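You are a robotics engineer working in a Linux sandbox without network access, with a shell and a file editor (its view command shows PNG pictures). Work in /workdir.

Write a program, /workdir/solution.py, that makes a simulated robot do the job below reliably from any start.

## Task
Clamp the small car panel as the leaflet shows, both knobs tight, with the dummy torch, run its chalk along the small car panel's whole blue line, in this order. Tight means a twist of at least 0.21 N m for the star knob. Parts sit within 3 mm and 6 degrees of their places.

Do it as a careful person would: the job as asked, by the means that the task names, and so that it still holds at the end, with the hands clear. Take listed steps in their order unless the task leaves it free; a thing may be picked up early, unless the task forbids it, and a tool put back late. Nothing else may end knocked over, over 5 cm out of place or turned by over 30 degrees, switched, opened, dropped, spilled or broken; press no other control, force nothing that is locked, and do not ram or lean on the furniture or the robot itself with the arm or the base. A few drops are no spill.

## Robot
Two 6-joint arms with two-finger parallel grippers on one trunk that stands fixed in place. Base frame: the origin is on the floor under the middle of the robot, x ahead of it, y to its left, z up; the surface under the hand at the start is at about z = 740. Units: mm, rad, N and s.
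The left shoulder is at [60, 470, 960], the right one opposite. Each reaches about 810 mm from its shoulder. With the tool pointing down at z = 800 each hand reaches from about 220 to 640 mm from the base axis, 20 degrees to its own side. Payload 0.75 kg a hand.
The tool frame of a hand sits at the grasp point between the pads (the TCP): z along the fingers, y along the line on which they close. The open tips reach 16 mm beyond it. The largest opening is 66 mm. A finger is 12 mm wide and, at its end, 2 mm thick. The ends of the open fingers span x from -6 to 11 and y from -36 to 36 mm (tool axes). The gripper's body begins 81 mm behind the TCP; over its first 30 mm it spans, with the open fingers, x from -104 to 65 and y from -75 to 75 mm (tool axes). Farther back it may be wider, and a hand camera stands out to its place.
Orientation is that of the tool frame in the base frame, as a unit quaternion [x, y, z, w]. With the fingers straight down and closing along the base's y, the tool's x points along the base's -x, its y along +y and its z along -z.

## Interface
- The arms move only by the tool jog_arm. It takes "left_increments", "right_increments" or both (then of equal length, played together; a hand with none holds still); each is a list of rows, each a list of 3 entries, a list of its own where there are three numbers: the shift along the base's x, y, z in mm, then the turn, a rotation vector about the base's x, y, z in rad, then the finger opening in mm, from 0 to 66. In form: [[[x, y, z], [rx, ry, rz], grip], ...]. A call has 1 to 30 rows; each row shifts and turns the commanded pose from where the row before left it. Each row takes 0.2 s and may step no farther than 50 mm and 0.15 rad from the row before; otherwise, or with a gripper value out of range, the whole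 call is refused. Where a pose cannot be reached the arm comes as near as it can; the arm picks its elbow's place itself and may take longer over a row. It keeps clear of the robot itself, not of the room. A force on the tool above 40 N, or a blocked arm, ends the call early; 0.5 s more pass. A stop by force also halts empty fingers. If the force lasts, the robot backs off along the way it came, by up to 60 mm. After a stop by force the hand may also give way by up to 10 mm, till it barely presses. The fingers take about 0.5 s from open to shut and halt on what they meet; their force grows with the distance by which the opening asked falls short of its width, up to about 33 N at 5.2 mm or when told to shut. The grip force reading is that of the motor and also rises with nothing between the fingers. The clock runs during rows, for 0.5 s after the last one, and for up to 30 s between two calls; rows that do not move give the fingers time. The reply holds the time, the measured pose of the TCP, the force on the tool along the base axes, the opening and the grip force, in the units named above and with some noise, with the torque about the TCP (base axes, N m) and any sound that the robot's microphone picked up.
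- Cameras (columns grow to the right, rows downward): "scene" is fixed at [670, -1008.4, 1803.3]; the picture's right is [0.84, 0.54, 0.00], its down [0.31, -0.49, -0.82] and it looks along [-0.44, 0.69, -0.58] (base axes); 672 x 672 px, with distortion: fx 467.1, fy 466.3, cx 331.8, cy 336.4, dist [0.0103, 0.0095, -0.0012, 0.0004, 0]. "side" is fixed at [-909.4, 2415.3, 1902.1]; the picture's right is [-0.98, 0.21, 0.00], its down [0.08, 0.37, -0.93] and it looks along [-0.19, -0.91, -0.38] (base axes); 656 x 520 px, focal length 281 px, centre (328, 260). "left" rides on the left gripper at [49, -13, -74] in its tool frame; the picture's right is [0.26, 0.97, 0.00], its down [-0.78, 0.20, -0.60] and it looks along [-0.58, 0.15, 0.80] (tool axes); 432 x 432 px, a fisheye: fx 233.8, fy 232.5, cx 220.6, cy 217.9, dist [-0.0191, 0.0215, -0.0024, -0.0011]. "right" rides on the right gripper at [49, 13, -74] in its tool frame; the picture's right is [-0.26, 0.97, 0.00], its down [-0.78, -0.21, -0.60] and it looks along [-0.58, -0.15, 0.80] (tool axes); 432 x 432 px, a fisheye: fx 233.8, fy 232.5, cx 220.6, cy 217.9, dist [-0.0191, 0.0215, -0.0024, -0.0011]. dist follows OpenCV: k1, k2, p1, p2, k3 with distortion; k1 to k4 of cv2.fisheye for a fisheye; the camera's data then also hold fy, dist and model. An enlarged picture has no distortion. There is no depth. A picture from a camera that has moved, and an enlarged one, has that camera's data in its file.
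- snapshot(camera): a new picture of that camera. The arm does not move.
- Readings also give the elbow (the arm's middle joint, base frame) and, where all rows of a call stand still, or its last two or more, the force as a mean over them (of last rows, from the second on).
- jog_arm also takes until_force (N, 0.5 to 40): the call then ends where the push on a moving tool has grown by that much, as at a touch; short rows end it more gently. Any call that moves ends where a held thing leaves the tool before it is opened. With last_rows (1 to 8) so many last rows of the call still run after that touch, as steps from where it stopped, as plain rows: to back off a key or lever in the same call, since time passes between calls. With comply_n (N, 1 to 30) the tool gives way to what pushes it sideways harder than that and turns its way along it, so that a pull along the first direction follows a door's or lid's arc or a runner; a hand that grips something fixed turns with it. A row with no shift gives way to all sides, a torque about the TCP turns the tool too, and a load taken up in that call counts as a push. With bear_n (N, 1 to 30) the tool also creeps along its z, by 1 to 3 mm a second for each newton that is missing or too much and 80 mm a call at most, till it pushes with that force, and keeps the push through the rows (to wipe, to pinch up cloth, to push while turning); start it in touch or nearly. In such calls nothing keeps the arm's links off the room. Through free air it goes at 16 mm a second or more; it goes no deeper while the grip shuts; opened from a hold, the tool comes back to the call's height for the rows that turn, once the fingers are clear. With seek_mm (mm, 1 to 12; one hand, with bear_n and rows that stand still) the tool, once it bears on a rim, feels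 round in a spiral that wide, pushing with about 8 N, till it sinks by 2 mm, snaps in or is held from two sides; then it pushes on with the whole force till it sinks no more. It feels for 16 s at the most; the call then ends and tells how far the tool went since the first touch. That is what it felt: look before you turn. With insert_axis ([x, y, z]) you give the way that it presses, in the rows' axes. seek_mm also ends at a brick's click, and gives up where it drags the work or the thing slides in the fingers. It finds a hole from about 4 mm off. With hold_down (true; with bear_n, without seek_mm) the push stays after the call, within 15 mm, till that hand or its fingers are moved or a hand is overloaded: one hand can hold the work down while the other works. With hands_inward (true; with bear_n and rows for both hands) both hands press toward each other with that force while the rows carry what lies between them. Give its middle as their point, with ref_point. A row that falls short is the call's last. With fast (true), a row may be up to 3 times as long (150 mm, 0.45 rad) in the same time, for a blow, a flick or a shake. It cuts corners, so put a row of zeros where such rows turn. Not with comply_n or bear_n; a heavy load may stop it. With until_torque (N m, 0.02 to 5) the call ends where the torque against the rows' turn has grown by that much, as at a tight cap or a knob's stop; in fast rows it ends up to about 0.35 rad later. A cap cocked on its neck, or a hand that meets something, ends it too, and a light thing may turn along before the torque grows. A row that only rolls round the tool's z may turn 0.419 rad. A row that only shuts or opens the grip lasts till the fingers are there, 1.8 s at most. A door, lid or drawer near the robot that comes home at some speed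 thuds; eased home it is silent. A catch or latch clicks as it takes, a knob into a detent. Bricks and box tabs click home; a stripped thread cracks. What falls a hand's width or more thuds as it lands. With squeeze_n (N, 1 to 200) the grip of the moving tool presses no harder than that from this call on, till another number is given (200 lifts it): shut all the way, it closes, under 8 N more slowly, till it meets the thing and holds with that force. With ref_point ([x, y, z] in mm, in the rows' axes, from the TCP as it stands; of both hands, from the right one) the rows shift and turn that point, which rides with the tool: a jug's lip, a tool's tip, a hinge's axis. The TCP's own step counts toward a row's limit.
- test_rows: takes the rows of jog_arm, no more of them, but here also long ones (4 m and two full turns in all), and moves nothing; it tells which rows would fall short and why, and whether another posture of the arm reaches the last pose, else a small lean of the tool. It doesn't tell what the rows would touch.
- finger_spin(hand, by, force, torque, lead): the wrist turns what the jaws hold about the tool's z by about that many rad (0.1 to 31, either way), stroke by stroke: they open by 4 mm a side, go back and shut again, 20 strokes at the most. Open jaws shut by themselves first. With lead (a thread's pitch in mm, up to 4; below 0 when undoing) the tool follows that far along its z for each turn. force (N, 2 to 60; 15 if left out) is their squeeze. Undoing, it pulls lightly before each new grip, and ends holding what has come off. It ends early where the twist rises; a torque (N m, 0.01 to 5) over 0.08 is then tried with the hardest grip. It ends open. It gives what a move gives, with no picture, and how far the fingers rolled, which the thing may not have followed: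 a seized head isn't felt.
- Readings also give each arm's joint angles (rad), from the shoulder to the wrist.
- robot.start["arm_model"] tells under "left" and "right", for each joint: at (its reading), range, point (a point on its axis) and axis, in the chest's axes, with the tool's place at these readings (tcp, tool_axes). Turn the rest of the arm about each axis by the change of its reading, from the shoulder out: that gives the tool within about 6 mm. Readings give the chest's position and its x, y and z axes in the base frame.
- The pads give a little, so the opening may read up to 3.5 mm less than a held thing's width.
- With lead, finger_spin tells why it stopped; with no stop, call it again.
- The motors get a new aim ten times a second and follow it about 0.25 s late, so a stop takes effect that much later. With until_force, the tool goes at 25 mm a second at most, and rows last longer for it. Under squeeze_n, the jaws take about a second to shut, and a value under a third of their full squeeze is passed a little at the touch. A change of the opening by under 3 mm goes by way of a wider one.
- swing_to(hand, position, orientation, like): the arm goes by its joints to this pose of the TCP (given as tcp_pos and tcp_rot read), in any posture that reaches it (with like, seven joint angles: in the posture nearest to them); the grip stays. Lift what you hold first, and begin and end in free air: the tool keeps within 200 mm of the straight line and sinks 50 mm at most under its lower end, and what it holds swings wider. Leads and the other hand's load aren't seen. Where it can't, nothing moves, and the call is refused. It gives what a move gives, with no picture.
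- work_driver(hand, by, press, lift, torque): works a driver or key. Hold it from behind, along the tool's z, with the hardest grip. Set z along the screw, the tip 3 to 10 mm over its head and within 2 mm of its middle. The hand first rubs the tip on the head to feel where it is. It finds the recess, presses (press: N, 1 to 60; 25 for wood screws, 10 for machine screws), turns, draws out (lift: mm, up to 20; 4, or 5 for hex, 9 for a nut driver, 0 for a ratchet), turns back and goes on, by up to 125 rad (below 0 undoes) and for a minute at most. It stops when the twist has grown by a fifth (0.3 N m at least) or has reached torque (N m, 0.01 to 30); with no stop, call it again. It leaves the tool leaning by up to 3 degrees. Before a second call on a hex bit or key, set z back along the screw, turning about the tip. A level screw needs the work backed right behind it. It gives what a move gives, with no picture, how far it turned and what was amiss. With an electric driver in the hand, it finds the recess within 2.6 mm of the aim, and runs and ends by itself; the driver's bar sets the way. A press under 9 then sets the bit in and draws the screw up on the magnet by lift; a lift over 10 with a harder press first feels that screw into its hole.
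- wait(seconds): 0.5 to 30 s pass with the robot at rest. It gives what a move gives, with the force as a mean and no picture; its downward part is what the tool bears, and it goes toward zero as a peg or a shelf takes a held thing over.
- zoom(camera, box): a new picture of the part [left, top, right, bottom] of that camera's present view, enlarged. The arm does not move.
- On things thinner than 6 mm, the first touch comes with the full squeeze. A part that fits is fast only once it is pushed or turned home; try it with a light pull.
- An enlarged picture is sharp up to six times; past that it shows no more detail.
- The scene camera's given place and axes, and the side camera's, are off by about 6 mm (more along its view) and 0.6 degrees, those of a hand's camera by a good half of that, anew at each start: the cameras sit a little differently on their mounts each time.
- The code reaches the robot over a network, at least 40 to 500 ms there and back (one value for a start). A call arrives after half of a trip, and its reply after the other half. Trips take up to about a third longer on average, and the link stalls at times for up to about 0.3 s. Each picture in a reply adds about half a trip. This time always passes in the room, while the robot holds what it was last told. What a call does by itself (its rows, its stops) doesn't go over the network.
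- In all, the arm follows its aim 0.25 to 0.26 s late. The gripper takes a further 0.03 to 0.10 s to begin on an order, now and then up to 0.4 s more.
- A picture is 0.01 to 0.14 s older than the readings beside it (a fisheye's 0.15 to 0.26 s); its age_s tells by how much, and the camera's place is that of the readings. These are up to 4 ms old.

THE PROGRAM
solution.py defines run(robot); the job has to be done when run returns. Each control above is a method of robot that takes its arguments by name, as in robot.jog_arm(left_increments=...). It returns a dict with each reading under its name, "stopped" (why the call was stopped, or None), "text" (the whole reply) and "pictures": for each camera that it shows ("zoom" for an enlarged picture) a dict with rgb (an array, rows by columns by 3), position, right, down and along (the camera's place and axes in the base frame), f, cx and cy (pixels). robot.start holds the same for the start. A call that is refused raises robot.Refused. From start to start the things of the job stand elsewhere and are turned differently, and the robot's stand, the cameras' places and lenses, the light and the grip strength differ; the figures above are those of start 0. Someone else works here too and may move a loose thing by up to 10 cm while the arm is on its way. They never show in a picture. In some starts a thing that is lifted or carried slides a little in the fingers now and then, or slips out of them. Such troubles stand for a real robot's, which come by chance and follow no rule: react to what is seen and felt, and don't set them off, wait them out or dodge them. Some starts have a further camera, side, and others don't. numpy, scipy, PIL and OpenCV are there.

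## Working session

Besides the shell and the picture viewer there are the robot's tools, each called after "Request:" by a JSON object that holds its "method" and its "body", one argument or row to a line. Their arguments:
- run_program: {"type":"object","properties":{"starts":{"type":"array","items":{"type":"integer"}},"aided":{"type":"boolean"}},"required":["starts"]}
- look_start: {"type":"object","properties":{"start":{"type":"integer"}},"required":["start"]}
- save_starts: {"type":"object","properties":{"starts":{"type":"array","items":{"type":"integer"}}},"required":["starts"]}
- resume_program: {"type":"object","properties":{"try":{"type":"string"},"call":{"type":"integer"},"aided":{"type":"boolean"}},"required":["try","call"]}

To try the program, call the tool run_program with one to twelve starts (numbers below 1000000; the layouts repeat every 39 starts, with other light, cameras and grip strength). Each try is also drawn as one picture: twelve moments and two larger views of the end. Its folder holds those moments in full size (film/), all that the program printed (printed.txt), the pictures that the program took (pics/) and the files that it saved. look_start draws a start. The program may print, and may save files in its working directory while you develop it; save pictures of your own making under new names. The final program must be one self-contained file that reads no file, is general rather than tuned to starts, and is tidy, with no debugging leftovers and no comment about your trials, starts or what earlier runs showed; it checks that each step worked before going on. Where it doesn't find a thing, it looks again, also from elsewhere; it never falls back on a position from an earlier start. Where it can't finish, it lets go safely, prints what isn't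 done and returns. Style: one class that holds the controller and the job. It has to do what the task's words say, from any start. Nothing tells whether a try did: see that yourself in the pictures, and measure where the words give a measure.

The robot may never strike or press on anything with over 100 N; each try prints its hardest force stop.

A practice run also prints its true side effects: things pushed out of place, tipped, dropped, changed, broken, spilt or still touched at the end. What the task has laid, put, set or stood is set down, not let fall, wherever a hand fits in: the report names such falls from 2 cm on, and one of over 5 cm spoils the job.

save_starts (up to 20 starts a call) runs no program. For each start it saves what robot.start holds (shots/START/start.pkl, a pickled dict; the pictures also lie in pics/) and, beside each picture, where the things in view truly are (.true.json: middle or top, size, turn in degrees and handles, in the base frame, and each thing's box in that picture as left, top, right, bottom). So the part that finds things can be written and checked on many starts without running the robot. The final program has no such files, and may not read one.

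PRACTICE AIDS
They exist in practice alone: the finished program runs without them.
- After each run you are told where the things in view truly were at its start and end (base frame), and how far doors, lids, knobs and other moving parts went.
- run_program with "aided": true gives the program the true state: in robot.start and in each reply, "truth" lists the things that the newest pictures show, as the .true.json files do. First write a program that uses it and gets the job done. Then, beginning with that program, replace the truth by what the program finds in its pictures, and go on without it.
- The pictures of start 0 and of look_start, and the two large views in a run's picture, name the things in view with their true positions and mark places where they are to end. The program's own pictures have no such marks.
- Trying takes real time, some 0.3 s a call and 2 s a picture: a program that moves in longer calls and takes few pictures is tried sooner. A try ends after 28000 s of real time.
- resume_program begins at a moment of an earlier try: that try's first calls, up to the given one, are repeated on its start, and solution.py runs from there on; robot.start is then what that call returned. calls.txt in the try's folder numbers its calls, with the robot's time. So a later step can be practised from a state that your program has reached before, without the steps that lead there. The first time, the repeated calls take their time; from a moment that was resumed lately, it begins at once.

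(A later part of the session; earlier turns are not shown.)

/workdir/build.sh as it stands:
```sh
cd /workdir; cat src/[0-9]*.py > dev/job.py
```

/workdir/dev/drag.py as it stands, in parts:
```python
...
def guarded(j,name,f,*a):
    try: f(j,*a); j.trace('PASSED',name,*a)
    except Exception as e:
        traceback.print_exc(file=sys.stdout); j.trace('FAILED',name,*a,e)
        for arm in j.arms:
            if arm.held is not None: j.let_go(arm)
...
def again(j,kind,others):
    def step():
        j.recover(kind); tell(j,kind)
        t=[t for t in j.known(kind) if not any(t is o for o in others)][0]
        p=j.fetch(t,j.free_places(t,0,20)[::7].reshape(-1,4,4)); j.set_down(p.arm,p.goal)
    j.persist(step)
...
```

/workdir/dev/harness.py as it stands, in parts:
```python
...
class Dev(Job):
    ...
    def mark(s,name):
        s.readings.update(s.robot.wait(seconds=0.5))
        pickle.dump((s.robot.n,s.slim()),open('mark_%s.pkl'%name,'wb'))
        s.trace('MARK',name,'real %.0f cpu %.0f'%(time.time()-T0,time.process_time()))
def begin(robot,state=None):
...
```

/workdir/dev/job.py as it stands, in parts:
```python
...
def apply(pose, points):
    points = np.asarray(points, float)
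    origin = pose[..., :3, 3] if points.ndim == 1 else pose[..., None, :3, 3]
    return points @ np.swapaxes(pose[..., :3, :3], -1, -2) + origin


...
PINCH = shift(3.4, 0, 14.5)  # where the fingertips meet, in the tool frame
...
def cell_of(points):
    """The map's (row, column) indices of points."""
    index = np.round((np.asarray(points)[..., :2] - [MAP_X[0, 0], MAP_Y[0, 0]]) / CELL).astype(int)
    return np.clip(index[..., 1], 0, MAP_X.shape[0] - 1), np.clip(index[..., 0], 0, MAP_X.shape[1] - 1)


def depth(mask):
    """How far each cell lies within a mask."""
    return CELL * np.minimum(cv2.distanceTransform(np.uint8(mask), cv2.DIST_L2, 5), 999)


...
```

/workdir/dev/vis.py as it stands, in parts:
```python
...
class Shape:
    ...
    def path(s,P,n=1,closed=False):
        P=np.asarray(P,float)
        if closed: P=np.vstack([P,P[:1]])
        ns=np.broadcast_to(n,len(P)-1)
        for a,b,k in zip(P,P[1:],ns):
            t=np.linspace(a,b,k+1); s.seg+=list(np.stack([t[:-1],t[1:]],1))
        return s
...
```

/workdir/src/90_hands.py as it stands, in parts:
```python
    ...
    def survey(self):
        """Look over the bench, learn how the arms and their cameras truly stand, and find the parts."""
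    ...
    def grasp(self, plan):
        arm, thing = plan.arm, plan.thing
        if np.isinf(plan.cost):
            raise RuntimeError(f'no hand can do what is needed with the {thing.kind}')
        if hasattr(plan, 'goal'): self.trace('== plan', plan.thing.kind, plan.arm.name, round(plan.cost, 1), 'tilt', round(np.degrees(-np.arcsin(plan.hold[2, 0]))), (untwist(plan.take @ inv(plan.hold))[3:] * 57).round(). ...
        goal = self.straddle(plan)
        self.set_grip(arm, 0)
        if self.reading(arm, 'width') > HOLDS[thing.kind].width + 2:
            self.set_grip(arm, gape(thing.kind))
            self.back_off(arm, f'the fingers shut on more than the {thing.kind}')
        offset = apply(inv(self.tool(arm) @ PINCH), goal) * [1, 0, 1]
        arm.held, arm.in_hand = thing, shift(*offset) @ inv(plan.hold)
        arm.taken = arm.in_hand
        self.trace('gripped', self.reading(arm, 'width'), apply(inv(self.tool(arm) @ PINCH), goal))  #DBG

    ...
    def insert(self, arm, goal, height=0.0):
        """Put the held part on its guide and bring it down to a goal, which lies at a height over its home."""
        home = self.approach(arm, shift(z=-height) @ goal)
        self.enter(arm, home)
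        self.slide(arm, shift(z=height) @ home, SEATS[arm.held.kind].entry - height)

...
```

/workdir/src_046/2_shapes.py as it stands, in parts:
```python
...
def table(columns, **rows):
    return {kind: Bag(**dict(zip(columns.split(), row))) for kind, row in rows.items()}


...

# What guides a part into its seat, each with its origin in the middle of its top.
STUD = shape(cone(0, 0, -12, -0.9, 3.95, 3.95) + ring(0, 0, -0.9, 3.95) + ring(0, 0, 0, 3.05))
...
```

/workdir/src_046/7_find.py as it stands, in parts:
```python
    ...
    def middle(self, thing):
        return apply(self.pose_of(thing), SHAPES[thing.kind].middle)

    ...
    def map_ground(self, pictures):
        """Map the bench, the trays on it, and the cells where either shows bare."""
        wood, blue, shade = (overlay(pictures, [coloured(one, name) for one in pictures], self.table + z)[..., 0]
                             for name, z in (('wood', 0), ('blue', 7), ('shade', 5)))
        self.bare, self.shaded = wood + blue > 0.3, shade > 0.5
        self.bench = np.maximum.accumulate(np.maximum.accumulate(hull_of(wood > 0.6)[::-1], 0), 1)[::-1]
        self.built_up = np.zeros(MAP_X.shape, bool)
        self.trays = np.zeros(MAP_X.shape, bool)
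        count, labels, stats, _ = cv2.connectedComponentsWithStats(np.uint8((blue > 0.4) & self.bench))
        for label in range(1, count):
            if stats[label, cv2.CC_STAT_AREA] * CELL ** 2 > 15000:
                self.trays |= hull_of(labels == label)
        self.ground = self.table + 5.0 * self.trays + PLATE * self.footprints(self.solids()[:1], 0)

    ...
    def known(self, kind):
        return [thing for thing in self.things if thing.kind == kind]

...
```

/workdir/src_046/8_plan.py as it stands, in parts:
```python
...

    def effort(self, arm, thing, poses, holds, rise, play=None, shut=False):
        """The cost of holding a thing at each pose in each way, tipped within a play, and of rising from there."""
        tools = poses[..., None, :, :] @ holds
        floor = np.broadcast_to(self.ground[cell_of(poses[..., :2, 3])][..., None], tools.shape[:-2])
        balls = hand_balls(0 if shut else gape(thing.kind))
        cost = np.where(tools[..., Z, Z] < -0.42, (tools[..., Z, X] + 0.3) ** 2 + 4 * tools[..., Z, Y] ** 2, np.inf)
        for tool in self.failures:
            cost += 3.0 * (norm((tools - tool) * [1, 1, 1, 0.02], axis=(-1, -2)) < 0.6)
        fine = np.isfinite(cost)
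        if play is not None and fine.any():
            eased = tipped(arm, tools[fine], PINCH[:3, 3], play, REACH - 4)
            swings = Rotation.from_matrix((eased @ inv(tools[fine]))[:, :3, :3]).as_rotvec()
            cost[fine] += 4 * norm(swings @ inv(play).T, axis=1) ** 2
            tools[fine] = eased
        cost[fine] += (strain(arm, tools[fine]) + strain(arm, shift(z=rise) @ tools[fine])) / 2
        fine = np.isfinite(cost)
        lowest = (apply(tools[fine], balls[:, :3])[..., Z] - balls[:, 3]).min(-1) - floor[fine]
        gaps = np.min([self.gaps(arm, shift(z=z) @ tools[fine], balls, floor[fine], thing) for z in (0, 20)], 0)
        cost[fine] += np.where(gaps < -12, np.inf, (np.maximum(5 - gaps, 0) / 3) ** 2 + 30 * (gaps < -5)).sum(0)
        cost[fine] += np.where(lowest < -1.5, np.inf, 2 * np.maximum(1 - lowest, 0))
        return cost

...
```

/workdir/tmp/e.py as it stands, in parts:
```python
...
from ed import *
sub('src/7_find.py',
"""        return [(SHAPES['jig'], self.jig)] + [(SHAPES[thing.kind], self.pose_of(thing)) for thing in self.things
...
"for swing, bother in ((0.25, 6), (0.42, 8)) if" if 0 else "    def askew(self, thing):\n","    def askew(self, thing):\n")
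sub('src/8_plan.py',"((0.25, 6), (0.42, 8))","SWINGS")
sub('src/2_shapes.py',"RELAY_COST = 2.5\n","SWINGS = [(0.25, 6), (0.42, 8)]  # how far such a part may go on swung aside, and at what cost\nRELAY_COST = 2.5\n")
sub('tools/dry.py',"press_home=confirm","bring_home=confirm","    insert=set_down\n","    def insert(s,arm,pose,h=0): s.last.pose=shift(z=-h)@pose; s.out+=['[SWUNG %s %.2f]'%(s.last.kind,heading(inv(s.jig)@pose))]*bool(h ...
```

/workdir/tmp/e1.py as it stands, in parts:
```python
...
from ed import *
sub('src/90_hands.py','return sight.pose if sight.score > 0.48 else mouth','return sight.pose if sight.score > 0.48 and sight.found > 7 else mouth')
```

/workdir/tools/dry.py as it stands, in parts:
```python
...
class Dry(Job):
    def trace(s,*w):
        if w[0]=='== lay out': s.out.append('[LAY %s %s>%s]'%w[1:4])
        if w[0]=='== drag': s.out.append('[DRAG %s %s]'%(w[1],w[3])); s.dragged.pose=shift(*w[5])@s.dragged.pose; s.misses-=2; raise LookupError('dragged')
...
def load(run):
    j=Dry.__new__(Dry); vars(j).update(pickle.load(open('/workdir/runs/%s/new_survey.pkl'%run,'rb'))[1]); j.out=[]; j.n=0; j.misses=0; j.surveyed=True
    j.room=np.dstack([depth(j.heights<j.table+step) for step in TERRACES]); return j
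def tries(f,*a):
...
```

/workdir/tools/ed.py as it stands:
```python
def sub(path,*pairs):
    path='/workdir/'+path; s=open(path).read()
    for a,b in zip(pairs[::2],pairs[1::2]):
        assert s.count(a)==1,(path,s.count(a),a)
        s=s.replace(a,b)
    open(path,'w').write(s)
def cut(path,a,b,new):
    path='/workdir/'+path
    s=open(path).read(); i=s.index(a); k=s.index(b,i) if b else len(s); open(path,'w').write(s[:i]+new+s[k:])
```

View /workdir/tmp/a.png

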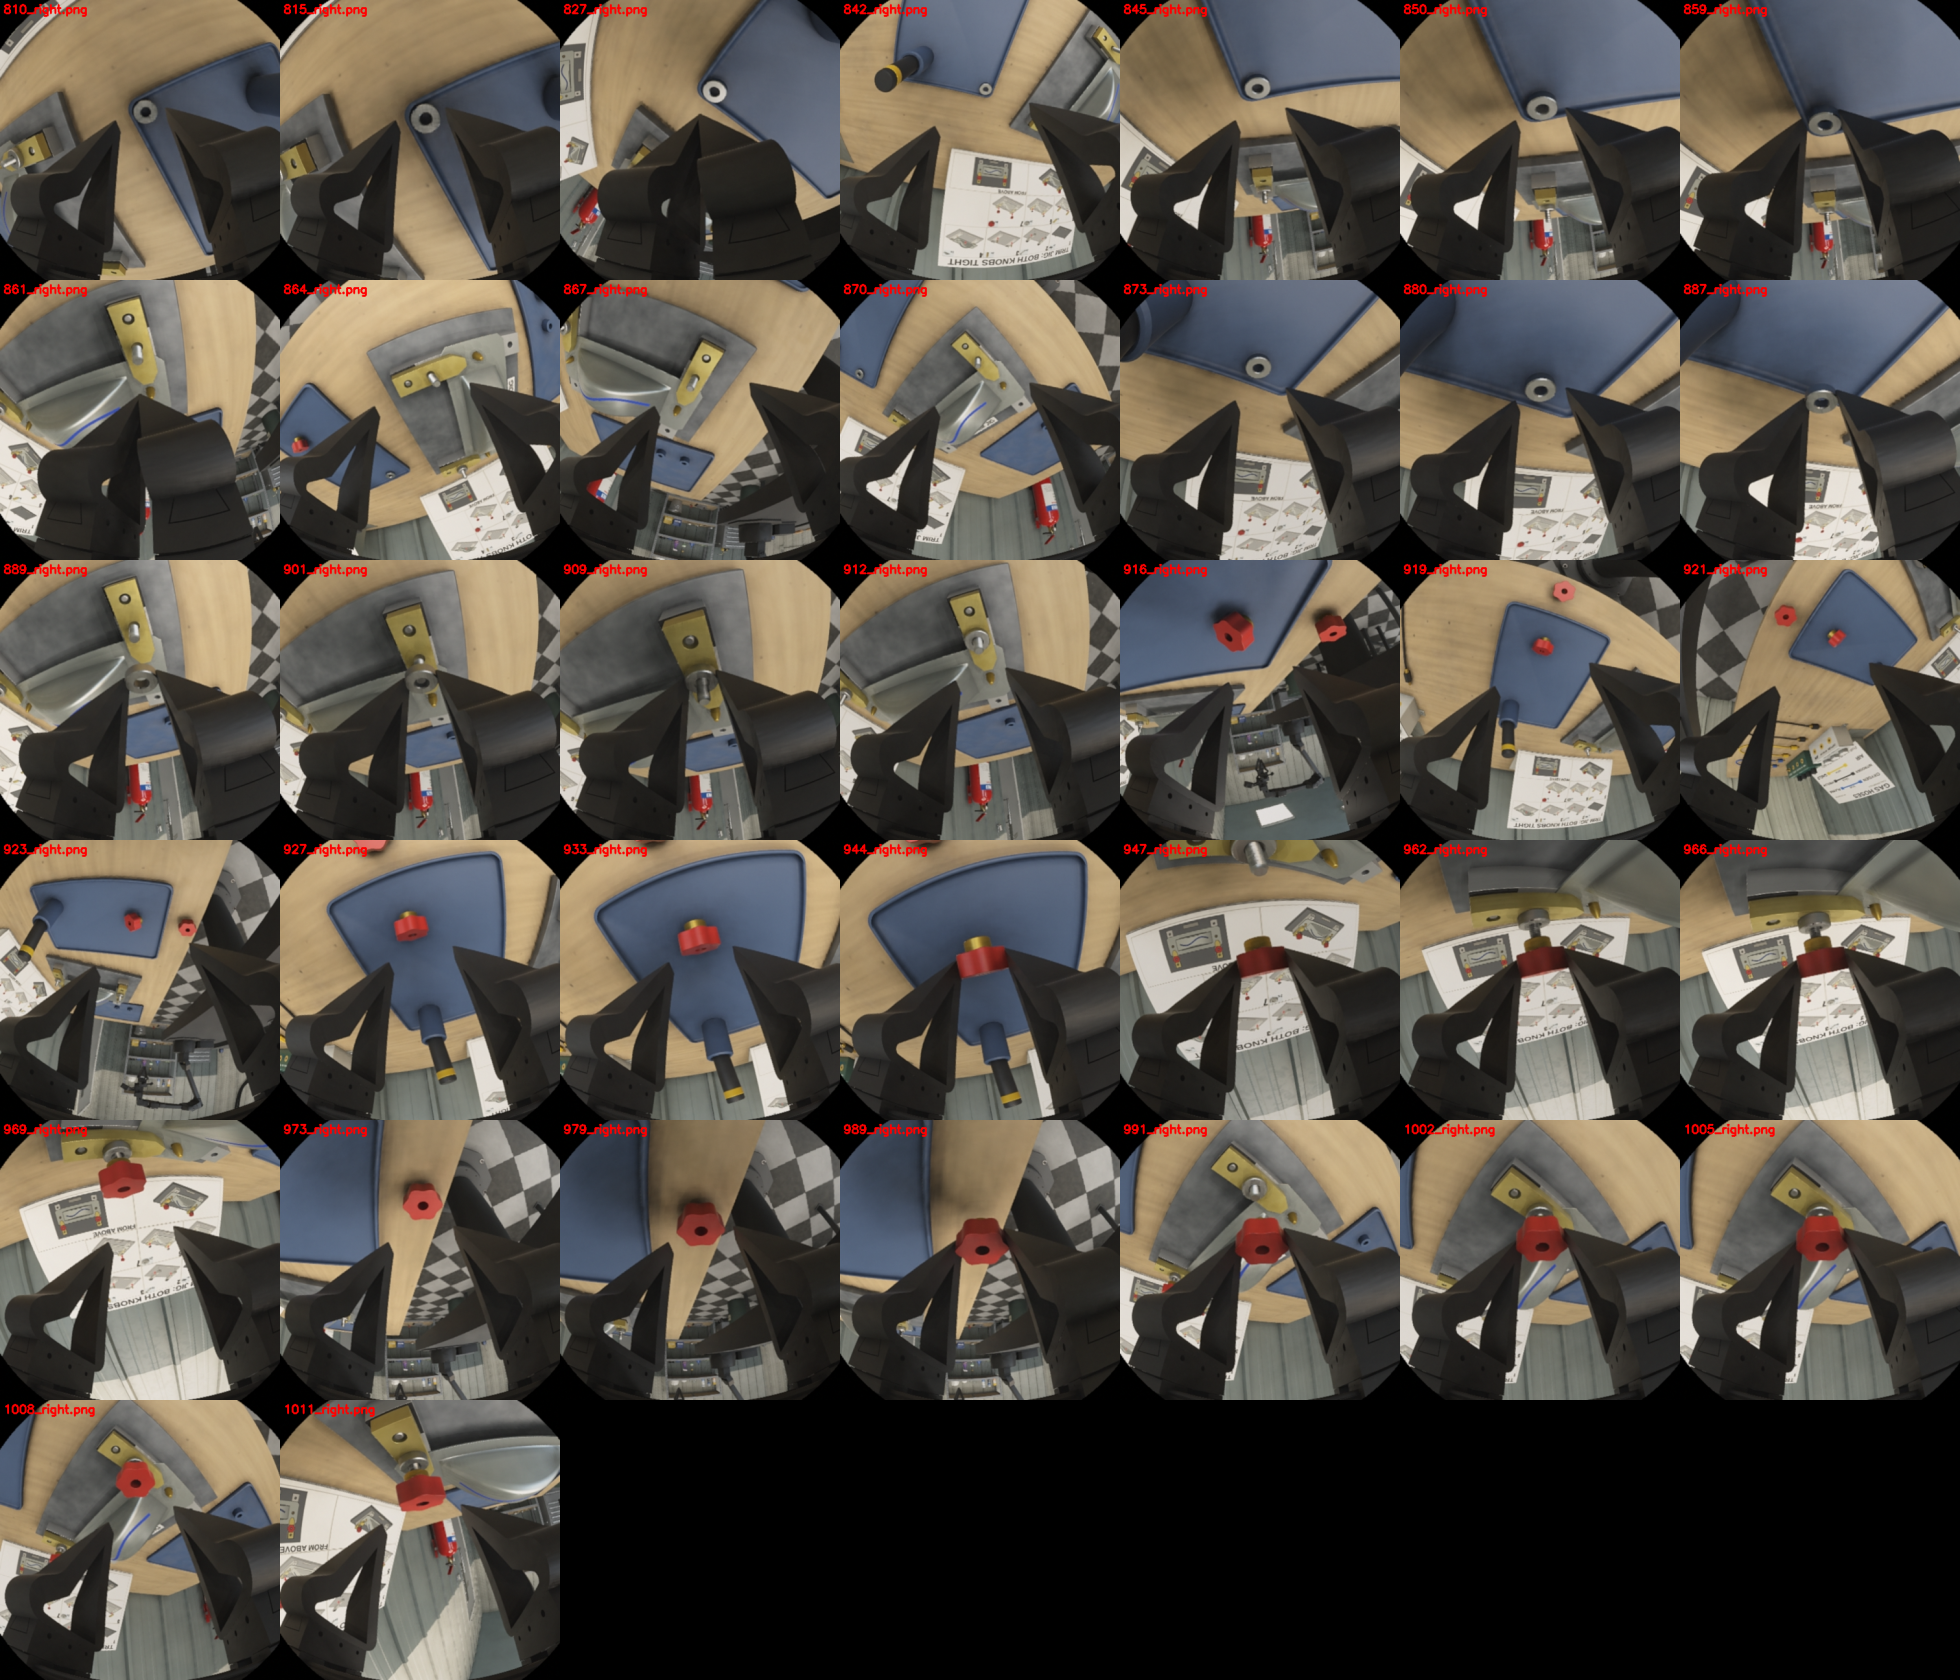

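```bash
cd /workdir; cat dev/drag.py dev/full.py dev/harness.py; ls shots | tr '\n' ' '; ls shots/32 shots/32/pics 2>/dev/null; cat tools/ed.py
```

```text
import sys; sys.path.insert(0,'/workdir/dev')
from harness import *
NAME={'jig rail':'rail','locating pin':'pin','small car panel':'panel','jig strap':'strap','thrust collar':'collar','star knob':'knob','dummy torch':'torch'}
def tell(j,kind): j.trace('NOW',kind,[(int(t.stance),j.middle(t).round().tolist()) for t in j.known(kind)],[(x['centre'],x.get('tilt')) for x in j.robot.truth if NAME.get(x['name'])==kind])
def guarded(j,name,f,*a):
    try: f(j,*a); j.trace('PASSED',name,*a)
    except Exception as e:
        traceback.print_exc(file=sys.stdout); j.trace('FAILED',name,*a,e)
        for arm in j.arms:
            if arm.held is not None: j.let_go(arm)
def plain(j,kind):
    t=j.known(kind)[0]; tell(j,kind)
    try: j.drag(t)
    except LookupError as e: print(e)
    j.misses=0; j.recover(kind); tell(j,kind)
def again(j,kind,others):
    def step():
        j.recover(kind); tell(j,kind)
        t=[t for t in j.known(kind) if not any(t is o for o in others)][0]
        p=j.fetch(t,j.free_places(t,0,20)[::7].reshape(-1,4,4)); j.set_down(p.arm,p.goal)
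    j.persist(step)
def edge_test(j,kind):
    t,*others=j.known(kind)
    p=j.fetch(t,j.free_places(t,0,35)[::3].reshape(-1,4,4)); arm=p.arm; w=HOLDS[kind].width/2
    poses=[p.goal@shift(z=2)@turn(Y,s*1.2)@shift(x=-s*w) for s in(1,-1)]
    pose=min(poses,key=lambda q:norm(wrist(arm,q@inv(arm.in_hand))))
    tool=pose@inv(arm.in_hand); B=j.hand(arm); lift=max(j.table+8-(apply(tool,B[:,:3])[:,2]-B[:,3]).min(),0); j.trace('lift',lift,strain(arm,tool))
    j.travel(arm,shift(z=lift+3)@tool); j.let_go(arm)
    try: j.lose(t,j.middle(t),'rolled')
    except LookupError: pass
    again(j,kind,others)
def wedge(j,kind):
    t=min(j.known(kind),key=lambda t:abs(depth(j.trays)-depth(~j.trays))[cell_of(t.pose[:2,3])]); others=[o for o in j.known(kind) if o is not t]
    rim=j.trays&(depth(j.trays)<6); pts=np.c_[MAP_X[rim],MAP_Y[rim]]-t.pose[:2,3]; v=pts[norm(pts,axis=1).argmin()]
    j.way_out=lambda thing:np.r_[v*(1-8/norm(v)),0]
    try: j.drag(t)
    except LookupError as e: print(e)
    del j.way_out; j.misses=0
    again(j,kind,others)
def stage(j,kind):
    def assign(kind):
        P=Job.assign(j,kind)[:1]; P[0].cost=999; return P
    j.assign=assign
    try: j.lay_out(kind)
    finally: del j.assign
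def run(robot):
    j=begin(robot)
    try:
        j.survey(); j.mark('parts')
        for a in (('wedge',wedge,'strap'),('plain',plain,'knob'),('wedge',wedge,'collar'),('edge',edge_test,'strap'),('edge',edge_test,'rail'),('plain',plain,'rail'),('stage',stage,'knob')): guarded(j,*a)
    except Exception: traceback.print_exc(file=sys.stdout); print(traceback.format_exc().splitlines()[-1],file=sys.__stdout__)
import sys; sys.path.insert(0,'/workdir/dev')
from harness import *
def run(robot):
    j=begin(robot)
    try: j.work()
    except Exception: traceback.print_exc(file=sys.stdout); print(traceback.format_exc().splitlines()[-1],file=sys.__stdout__); j.mark('error')
import sys,os,pickle,time,traceback,json,glob
sys.path[:0]=['/workdir/dev','/workdir/tools']
import job
from job import *
from common import save,mosaic
cv2.setNumThreads(1)
class Proxy:
    def __init__(s,robot): s.r=robot; s.start=robot.start; s.Refused=robot.Refused; s.n=0; s.rgb=None; s.truth=[]
    def __getattr__(s,name):
        def call(**k):
            s.n+=1; o=getattr(s.r,name)(**k)
            if o.get('pictures'): s.rgb=list(o['pictures'].values())[0]['rgb']
            if o.get('truth'): s.truth=o['truth']
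            if o.get('stopped'): print('   [%d] STOP'%s.n,name,o['stopped'])
            if o.get('sound') or o.get('sounds'): print('   [%d] SOUND'%s.n,o.get('sound') or o.get('sounds'))
            return o
        return call
class Dev(Job):
    keep=True
    def trace(s,*w): print('%d %.0f'%(s.robot.n,s.readings['time']),*w)
    def picture(s,arm,box=None):
        p=Job.picture(s,arm,box); p.rgb=s.robot.rgb; p.n=s.robot.n; return p
    def show(s,tag,pictures,form,sight,screens):
        os.makedirs('dbg',exist_ok=True)
        for p in pictures:
            sc=648/p.rgb.shape[0]; f='dbg/%04d.jpg'%p.n
            im=getattr(p,'drawn',None)
            if im is None: im=p.drawn=cv2.resize(p.rgb,None,fx=sc,fy=sc,interpolation=cv2.INTER_CUBIC)
            for x,y in (visible(p,form,sight.pose,screens).pixels+0.5)*sc-0.5: cv2.circle(im,(int(round(x*16)),int(round(y*16))),9,(255,0,255) if tag=='seat' else (0,255,0),-1,cv2.LINE_AA,4)
            cv2.putText(im,'%d %s %.2f'%(p.n,tag,sight.score),(4,40 if tag=='seat' else 20),0,.6,(255,255,0),2)
            save(f,im)
        if s.keep:
            slim=[Bag(**{**vars(p),'image':None,'grain':None,'hues':None,'drawn':None,'screens':None}) for p in pictures]
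            name=[k for k,v in SHAPES.items() if v is form]
            for p in slim: p.arm=Bag(**{**vars(p.arm),'sample':None})
            pickle.dump(dict(pictures=slim,kind=name[0] if name else 'assembly',sight=sight,things=s.things,jig=s.jig,truth=s.robot.truth),open('dbg/%04d_%s.pkl'%(pictures[0].n,tag),'wb'))
    def slim(s): return {k:v for k,v in vars(s).items() if k not in('robot','room','cands') and not callable(v)}
    def take_stock(s,pictures,kinds):
        os.makedirs('dbg',exist_ok=True); keep=[a.sample for a in s.arms]
        P=[Bag(**{**vars(p),'image':None,'grain':None,'hues':None,'drawn':None,'screens':None}) for p in pictures]
        for a in s.arms: a.sample=None
        pickle.dump((s.slim(),P,s.robot.truth),open('dbg/%04d_stock.pkl'%s.robot.n,'wb'))
        for a,k in zip(s.arms,keep): a.sample=k
        Job.take_stock(s,pictures,kinds)
    def mark(s,name):
        s.readings.update(s.robot.wait(seconds=0.5))
        pickle.dump((s.robot.n,s.slim()),open('mark_%s.pkl'%name,'wb'))
        s.trace('MARK',name,'real %.0f cpu %.0f'%(time.time()-T0,time.process_time()))
def begin(robot,state=None):
    global T0; T0=time.time()
    sys.stdout=open('log.txt','w',buffering=1); np.set_printoptions(precision=1,suppress=True,linewidth=200)
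    p=Proxy(robot)
    if state is None: return Dev(p)
    j=Dev.__new__(Dev); p.n,d=pickle.load(open('/workdir/runs/'+state,'rb')); vars(j).update(d); j.robot=p
    j.room=np.dstack([depth(j.heights<j.table+step) for step in TERRACES])
    print('resume: time',robot.start.get('time'),'saved',j.readings['time'])
    return j
def steps(j,todo):
    try:
        for name,f in todo: f(); j.mark(name)
    except Exception: traceback.print_exc(file=sys.stdout); print(traceback.format_exc().splitlines()[-1],file=sys.__stdout__); j.mark('error')
0 1 10 11 12 13 14 15 16 17 18 19 2 3 4 5 6 7 8 9 def sub(path,*pairs):
    path='/workdir/'+path; s=open(path).read()
    for a,b in zip(pairs[::2],pairs[1::2]):
        assert s.count(a)==1,(path,s.count(a),a)
        s=s.replace(a,b)
    open(path,'w').write(s)
def cut(path,a,b,new):
    path='/workdir/'+path
    s=open(path).read(); i=s.index(a); k=s.index(b,i) if b else len(s); open(path,'w').write(s[:i]+new+s[k:])
```

```bash
cd /workdir; sed -n 186,194p src/2_shapes.py; grep -n "^PINCH" src/*.py; ls runs/*/new_survey.pkl | tr '\n' ' '; cat tools/sv.py; grep -n "self.trays" src/*.py | wc -l; ls runs/04[45]*/mark_*.pkl | head -20; nproc
```

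```text
              pin=(2, ['gold'], [stance('gold', (16, 16), 17, 0), stance('gold', (36, 12), 5, rest=lying(5, 17))]),
              collar=(2, ['grey'], [stance('grey', (20, 20), 6, 0), stance('shade', (8, 8), 6, 0)]))
FLAT_TOPS = dict(rail=20, panel=2, strap=12)
RAIL_TWIN = shift(y=-28) @ turn(Z, np.pi)  # Turned so, a rail still has three of its four holes in the same places.

# How each part is held: the width between the fingertips, where they may meet, their headings, how far out of square
# they may come at it, how many turns of the part hold alike, the axis about which it is taken not to turn in the
# fingers, and its weight (N).
ACROSS = [np.pi / 2, -np.pi / 2]
src/1_geom.py:94:PINCH = shift(3.4, 0, 14.5)  # where the fingertips meet, in the tool frame
runs/035_start0/new_survey.pkl runs/035_start13/new_survey.pkl runs/035_start18/new_survey.pkl runs/035_start2/new_survey.pkl runs/035_start3/new_survey.pkl runs/035_start5/new_survey.pkl runs/035_start7/new_survey.pkl runs/035_start8/new_survey.pkl runs/036_start18/new_survey.pkl runs/036_start48/new_survey.pkl runs/036_start49/new_survey.pkl runs/036_start56/new_survey.pkl runs/036_start7/new_survey.pkl runs/036_start8/new_survey.pkl # offline search on the pictures that a run pickled at take_stock
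from st import *
from common import *
KIND={'jig rail':'rail','locating pin':'pin','small car panel':'panel','jig strap':'strap','thrust collar':'collar','star knob':'knob','dummy torch':'torch'}
def stock(run,n=None):
    f=sorted(glob.glob('/workdir/runs/%s/dbg/*_stock.pkl'%run)); f=f[0] if n is None else [x for x in f if int(x.split('/')[-1][:4])<=int(n)][-1]
    d,P,T=pickle.load(open(f,'rb')); j=Job.__new__(Job); vars(j).update(d); j.trace=lambda *w:None; j.T=T; j.surveyed=bool(j.things)
    for p in P: p.image=cv2.GaussianBlur(np.float32(p.rgb),(0,0),0.8); Job.register(p)
    return j,P
if __name__=='__main__':
  for run in sys.argv[1:]:
    j,P=stock(run); t=time.time()
    if os.environ.get('V'): j.trace=lambda *w:print('  ',*w) if w[0] in('search',) and w[1] in os.environ['V'] else None
    j.map_ground(P); j.take_stock(P,PARTS); T=truth(int(run.split('start')[1])%39)
    print(run,'t%.0f'%(time.time()-t),*['%s%d %.0f(%.2f)'%(x.kind,x.stance,min([norm(j.middle(x)-t['centre']) for t in T if KIND.get(t['name'])==x.kind],default=-1),x.merit) for x in j.things if x.kind!='holder'],'truth',sum(t['name'] in KIND for t in T))
    pickle.dump((0,{k:v for k,v in vars(j).items() if k not in('trace','room','cands')}),open('/workdir/runs/%s/new_survey.pkl'%run,'wb'))
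6
runs/044_start24/mark_clear.pkl
runs/044_start24/mark_collar.pkl
runs/044_start24/mark_knob.pkl
runs/044_start24/mark_knobs.pkl
runs/044_start24/mark_line.pkl
runs/044_start24/mark_panel.pkl
runs/044_start24/mark_parts.pkl
runs/044_start24/mark_pin.pkl
runs/044_start24/mark_rail.pkl
runs/044_start24/mark_strap.pkl
runs/044_start24/mark_torch.pkl
runs/044_start25/mark_clear.pkl
runs/044_start25/mark_collar.pkl
runs/044_start25/mark_knob.pkl
runs/044_start25/mark_knobs.pkl
runs/044_start25/mark_line.pkl
runs/044_start25/mark_panel.pkl
runs/044_start25/mark_parts.pkl
runs/044_start25/mark_pin.pkl
runs/044_start25/mark_rail.pkl
2
```

```bash
cd /workdir; for r in runs/04[45]_*; do cp $r/mark_torch.pkl $r/new_survey.pkl; done
sh build.sh; cd tools; R="035_start0 035_start13 035_start18 035_start2 035_start3 035_start5 035_start7 035_start8 036_start48 036_start49 036_start56 $(cd ../runs; ls -d 04[45]_*)"; echo $R > ../tmp/R.txt; time python3 dry.py "[0]" $R > ../tmp/dry_before.txt 2>&1; sort ../tmp/dry_before.txt | cut -c1-200
```

```text
Still running in the background as job /tmp/bash_jobs.1000/1e9bba4af566 (pid 11103).
```

```bash
cd /workdir; cat tmp/dry_before.txt | cut -c1-200; cd tools; python3 - <<'E'
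from ed import *
cut('src/2_shapes.py',"# How each part is held:","# What guides a part",'''# How each part is held: the width between the fingertips, the most that they read when shut on it alone, where they
# may meet, their headings, how far out of square they may come at it, how many turns of the part hold alike, the axis
# about which it is taken not to turn in the fingers, and its weight (N).
ACROSS = [np.pi / 2, -np.pi / 2]
HOLDS = table('width most points yaws slant spins steady weight',
              panel=(56, 58, [(x, 0, 28) for x in (0, -10, 10, -20, 20)], [0], 0.2, 2, [], 1.5),
              torch=(25, 27, [(0, 0, 105)], [0], 0, 24, [Z], 0.7),
              rail=(30, 31.5, [(0, y, 12) for y in (5, -20, 30, -40, 45, -55, 60)], ACROSS, 0.3, 1, [Y], 2.7),
              strap=(24, 25.3, [(0, y, 7) for y in (3, -18, 18, 33)], ACROSS, 0.3, 1, [Y], 0.6),
              knob=(32, 34, [(0, 0, 16)], [0], 0.2, 24, [], 0.2),
              pin=(10, 12, [(0, 0, 24)], [0], 0, 24, [Z], 0.2),
              collar=(22, 21.8, [(0, 0, 5), (0, 0, 7)], [0], 0, 24, [Z], 0.2))

''')
sub('src/90_hands.py',"> HOLDS[thing.kind].width + 2:","> HOLDS[thing.kind].most:")
sub('src/7_find.py',"""        self.ground = self.table + 5.0 * self.trays""","""        self.within_rim = depth(self.trays) - depth(~self.trays) - 2
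        self.ground = self.table + 5.0 * self.trays""")
sub('src/8_plan.py','''    def effort(self''','''    def astride(self, tools, balls):
        """The cost of tool poses in which the fingertips would shut on a tray's rim too."""
        tips = apply(tools, balls[balls[:, Z] > PINCH[Z, 3], :3])
        side = np.sign(self.within_rim[cell_of(tips.mean(-2, keepdims=True))])
        nearness = (3 - side * self.within_rim[cell_of(tips)]) * (tips[..., Z] < self.table + 14.5)
        return np.clip(6 * nearness.max(-1), 0, 30)

    def effort(self''',"""2 * np.maximum(1 - lowest, 0))
""","""2 * np.maximum(1 - lowest, 0)) + self.astride(tools[fine], balls)
""")
sub('tools/dry.py',"j.surveyed=True\n","j.surveyed=True; j.within_rim=depth(j.trays)-depth(~j.trays)-2\n")
E
cd ..; sh build.sh
cat > dev/corner.py <<'E'
import sys; sys.path.insert(0,'/workdir/dev')
from drag import *
def rimmost(j,kind):
    def near(t): return np.abs(j.within_rim[cell_of(j.middle(t))])
    t=min(j.known(kind),key=near); j.trace('RIM',kind,near(t))
    again(j,kind,[o for o in j.known(kind) if o is not t])
def run(robot):
    j=begin(robot)
    try:
        j.survey(); j.mark('parts')
        for a in (('rim',rimmost,'collar'),): guarded(j,*a)
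    except Exception: traceback.print_exc(file=sys.stdout); print(traceback.format_exc().splitlines()[-1],file=sys.__stdout__)
E
```

```text
035_start0 0 106s picks 15
035_start13 0 110s picks 13 st:R18/23>
035_start18 0 83s picks 16 pi:L54/15
035_start2 0 106s picks 15
035_start5 0 76s picks 14
035_start3 0 113s picks 14
035_start8 0 86s picks 15 pi:L23/16> pi:R54/13 pa:L41/21
035_start7 0 131s picks 16 kn:R45/11
036_start48 0 96s picks 15
036_start49 0 87s picks 15
```

```bash
cd /workdir; kill -- -$(cat /tmp/bash_jobs.1000/1e9bba4af566/pid); cp dev/corner.py solution.py
```

```text
(no output)
```

Request:
{"method": "run_program", "body": {
  "starts": [32,35,71,74],
  "aided": true
}}

```text
start 32: the program ran to its end; ended at 158 s after 90 calls; force stops 0; side effects: none; picture: runs/047_start32/film.png
truly, at the start (base frame, mm): trim jig middle [531.0, 37.0, 777.0], turned 169.0 degrees; jig rail middle [452.0, 404.0, 756.0], turned -91.0 degrees; locating pin middle [322.0, 282.0, 749.0], turned 98.0 degrees; jig rail middle [451.0, 329.0, 756.0], turned -91.0 degrees; locating pin middle [458.0, 530.0, 758.0], turned -52.0 degrees; small car panel middle [599.0, 332.0, 771.0], turned -91.0 degrees; jig strap middle [654.0, -184.0, 746.0], turned -120.0 degrees; jig strap middle [316.0, -45.0, 746.0], turned -30.0 degrees; thrust collar middle [427.0, -383.0, 744.0], turned -138.0 degrees; thrust collar middle [583.0, -156.0, 749.0], turned 73.0 degrees; star knob middle [379.0, -253.0, 756.0], turned 143.0 degrees; star knob middle [296.0, -244.0, 751.0], turned 11.0 degrees; dummy torch middle [554.0, -274.0, 810.0], turned -90.0 degrees; blue clamp tray middle [470.0, -235.0, 772.0], turned -90.0 degrees; blue panel tray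 middle [499.0, 333.0, 749.0], turned -91.0 degrees
truly, at the end (base frame, mm): trim jig middle [531.0, 37.0, 777.0], turned 169.0 degrees; jig rail middle [452.0, 404.0, 756.0], turned -91.0 degrees; jig rail middle [451.0, 329.0, 756.0], turned -91.0 degrees; small car panel middle [599.0, 332.0, 771.0], turned -91.0 degrees; jig strap middle [654.0, -184.0, 746.0], turned -120.0 degrees; jig strap middle [316.0, -45.0, 746.0], turned -30.0 degrees; thrust collar middle [427.0, -383.0, 744.0], turned -138.0 degrees; thrust collar middle [341.0, -416.0, 744.0], turned -35.0 degrees; star knob middle [379.0, -253.0, 756.0], turned 143.0 degrees; dummy torch middle [554.0, -275.0, 810.0], turned -90.0 degrees; black hose middle [408.0, -595.0, 744.0]; blue clamp tray middle [470.0, -235.0, 772.0], turned -90.0 degrees; black plug middle [543.0, -545.0, 749.0], turned -90.0 degrees; black plug middle [543.0, -645.0, 749.0], turned -90.0 degrees; yellow plug middle [543.0, -725.0, 749.0], turned -90.0 degrees; blue panel tray middle [499.0, 333.0, 749.0], turned -91.0 degrees

start 35: the program ran to its end; ended at 167 s after 91 calls; force stops 0; side effects: none; picture: runs/047_start35/film.png
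truly, at the start (base frame, mm): trim jig middle [455.0, -15.0, 777.0], turned -89.0 degrees; jig rail middle [397.0, 402.0, 756.0], turned -102.0 degrees; locating pin middle [376.0, 202.0, 763.0], turned 129.0 degrees; jig rail middle [396.0, 320.0, 756.0], turned -93.0 degrees; locating pin middle [306.0, 152.0, 758.0], turned 16.0 degrees; small car panel middle [544.0, 318.0, 771.0], turned -93.0 degrees; jig strap middle [437.0, -228.0, 751.0], turned 125.0 degrees; jig strap middle [483.0, -425.0, 746.0], turned -17.0 degrees; thrust collar middle [245.0, -274.0, 744.0], turned 150.0 degrees; thrust collar middle [299.0, -294.0, 749.0], turned -112.0 degrees; star knob middle [286.0, 7.0, 751.0], turned 20.0 degrees; star knob middle [278.0, -108.0, 751.0], turned -109.0 degrees; dummy torch middle [504.0, -325.0, 810.0], turned -90.0 degrees; blue clamp tray middle [420.0, -285.0, 772.0], turned -90.0 degrees; black plug middle [493.0, -595.0, 749.0], turned -90.0 degrees; blue panel tray middle [444.0, 322.0, 749.0], turned -93.0 degrees
truly, at the end (base frame, mm): trim jig middle [455.0, -15.0, 777.0], turned -89.0 degrees; jig rail middle [397.0, 402.0, 756.0], turned -102.0 degrees; jig rail middle [396.0, 320.0, 756.0], turned -93.0 degrees; small car panel middle [544.0, 318.0, 771.0], turned -93.0 degrees; jig strap middle [437.0, -228.0, 751.0], turned 125.0 degrees; jig strap middle [483.0, -425.0, 746.0], turned -17.0 degrees; thrust collar middle [245.0, -274.0, 744.0], turned 150.0 degrees; thrust collar middle [456.0, -277.0, 749.0], turned 8.0 degrees; star knob middle [286.0, 7.0, 751.0], turned 20.0 degrees; star knob middle [278.0, -108.0, 751.0], turned -109.0 degrees; dummy torch middle [504.0, -325.0, 810.0], turned -90.0 degrees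; blue clamp tray middle [420.0, -285.0, 772.0], turned -90.0 degrees; black plug middle [493.0, -595.0, 749.0], turned -90.0 degrees; jig leaflet middle [731.0, -60.0, 873.0], turned -88.0 degrees; blue panel tray middle [444.0, 322.0, 749.0], turned -93.0 degrees; black hose middle [358.0, -645.0, 744.0]

start 71: the program ran to its end; ended at 191 s after 104 calls; force stops 0; side effects: none; picture: runs/047_start71/film.png
truly, at the start (base frame, mm): trim jig middle [531.0, 37.0, 777.0], turned 169.0 degrees; jig rail middle [452.0, 404.0, 756.0], turned -91.0 degrees; locating pin middle [322.0, 282.0, 749.0], turned 98.0 degrees; jig rail middle [451.0, 329.0, 756.0], turned -91.0 degrees; locating pin middle [458.0, 530.0, 758.0], turned -52.0 degrees; small car panel middle [599.0, 332.0, 771.0], turned -91.0 degrees; jig strap middle [654.0, -184.0, 746.0], turned -120.0 degrees; jig strap middle [316.0, -45.0, 746.0], turned -30.0 degrees; thrust collar middle [427.0, -383.0, 744.0], turned -138.0 degrees; thrust collar middle [583.0, -156.0, 749.0], turned 73.0 degrees; star knob middle [379.0, -253.0, 756.0], turned 143.0 degrees; star knob middle [296.0, -244.0, 751.0], turned 11.0 degrees; dummy torch middle [554.0, -274.0, 810.0], turned -90.0 degrees; blue panel tray middle [499.0, 333.0, 749.0], turned -91.0 degrees; blue clamp tray middle [470.0, -235.0, 772.0], turned -90.0 degrees
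truly, at the end (base frame, mm): trim jig middle [531.0, 37.0, 777.0], turned 169.0 degrees; jig rail middle [452.0, 404.0, 756.0], turned -91.0 degrees; locating pin middle [322.0, 282.0, 749.0], turned 98.0 degrees; jig rail middle [451.0, 329.0, 756.0], turned -91.0 degrees; small car panel middle [599.0, 332.0, 771.0], turned -91.0 degrees; jig strap middle [654.0, -184.0, 746.0], turned -120.0 degrees; jig strap middle [316.0, -45.0, 746.0], turned -30.0 degrees; thrust collar middle [427.0, -383.0, 744.0], turned -138.0 degrees; thrust collar middle [342.0, -404.0, 744.0], turned 88.0 degrees; star knob middle [379.0, -253.0, 756.0], turned 143.0 degrees; star knob middle [296.0, -244.0, 751.0], turned 11.0 degrees; dummy torch middle [554.0, -275.0, 810.0], turned -90.0 degrees; black hose middle [408.0, -595.0, 744.0]; blue clamp tray middle [470.0, -235.0, 772.0], turned -90.0 degrees; black plug middle [543.0, -545.0, 749.0], turned -90.0 degrees; black plug middle [543.0, -645.0, 749.0], turned -90.0 degrees

start 74: the program ran to its end; ended at 168 s after 89 calls; force stops 0; side effects: none; picture: runs/047_start74/film.png
truly, at the start (base frame, mm): trim jig middle [455.0, -15.0, 777.0], turned -89.0 degrees; jig rail middle [397.0, 402.0, 756.0], turned -102.0 degrees; locating pin middle [376.0, 202.0, 763.0], turned 129.0 degrees; jig rail middle [396.0, 320.0, 756.0], turned -93.0 degrees; locating pin middle [306.0, 152.0, 758.0], turned 16.0 degrees; small car panel middle [544.0, 318.0, 771.0], turned -93.0 degrees; jig strap middle [437.0, -228.0, 751.0], turned 125.0 degrees; jig strap middle [483.0, -425.0, 746.0], turned -17.0 degrees; thrust collar middle [245.0, -274.0, 744.0], turned 150.0 degrees; thrust collar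 middle [299.0, -294.0, 749.0], turned -112.0 degrees; star knob middle [286.0, 7.0, 751.0], turned 20.0 degrees; star knob middle [278.0, -108.0, 751.0], turned -109.0 degrees; dummy torch middle [504.0, -325.0, 810.0], turned -90.0 degrees; blue clamp tray middle [420.0, -285.0, 772.0], turned -90.0 degrees; blue panel tray middle [444.0, 322.0, 749.0], turned -93.0 degrees; jig leaflet middle [731.0, -60.0, 873.0], turned -88.0 degrees
truly, at the end (base frame, mm): trim jig middle [455.0, -15.0, 777.0], turned -89.0 degrees; jig rail middle [397.0, 402.0, 756.0], turned -102.0 degrees; locating pin middle [376.0, 202.0, 763.0], turned 129.0 degrees; jig rail middle [396.0, 320.0, 756.0], turned -93.0 degrees; small car panel middle [544.0, 318.0, 771.0], turned -93.0 degrees; jig strap middle [437.0, -228.0, 751.0], turned 125.0 degrees; jig strap middle [483.0, -425.0, 746.0], turned -17.0 degrees; thrust collar middle [245.0, -274.0, 744.0], turned 150.0 degrees; thrust collar middle [418.0, -323.0, 749.0], turned 158.0 degrees; star knob middle [286.0, 7.0, 751.0], turned 20.0 degrees; star knob middle [278.0, -108.0, 751.0], turned -109.0 degrees; dummy torch middle [504.0, -325.0, 810.0], turned -90.0 degrees; blue clamp tray middle [420.0, -285.0, 772.0], turned -90.0 degrees; black plug middle [493.0, -595.0, 749.0], turned -90.0 degrees; black hose middle [358.0, -645.0, 744.0]; blue panel tray middle [444.0, 322.0, 749.0], turned -93.0 degrees
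```

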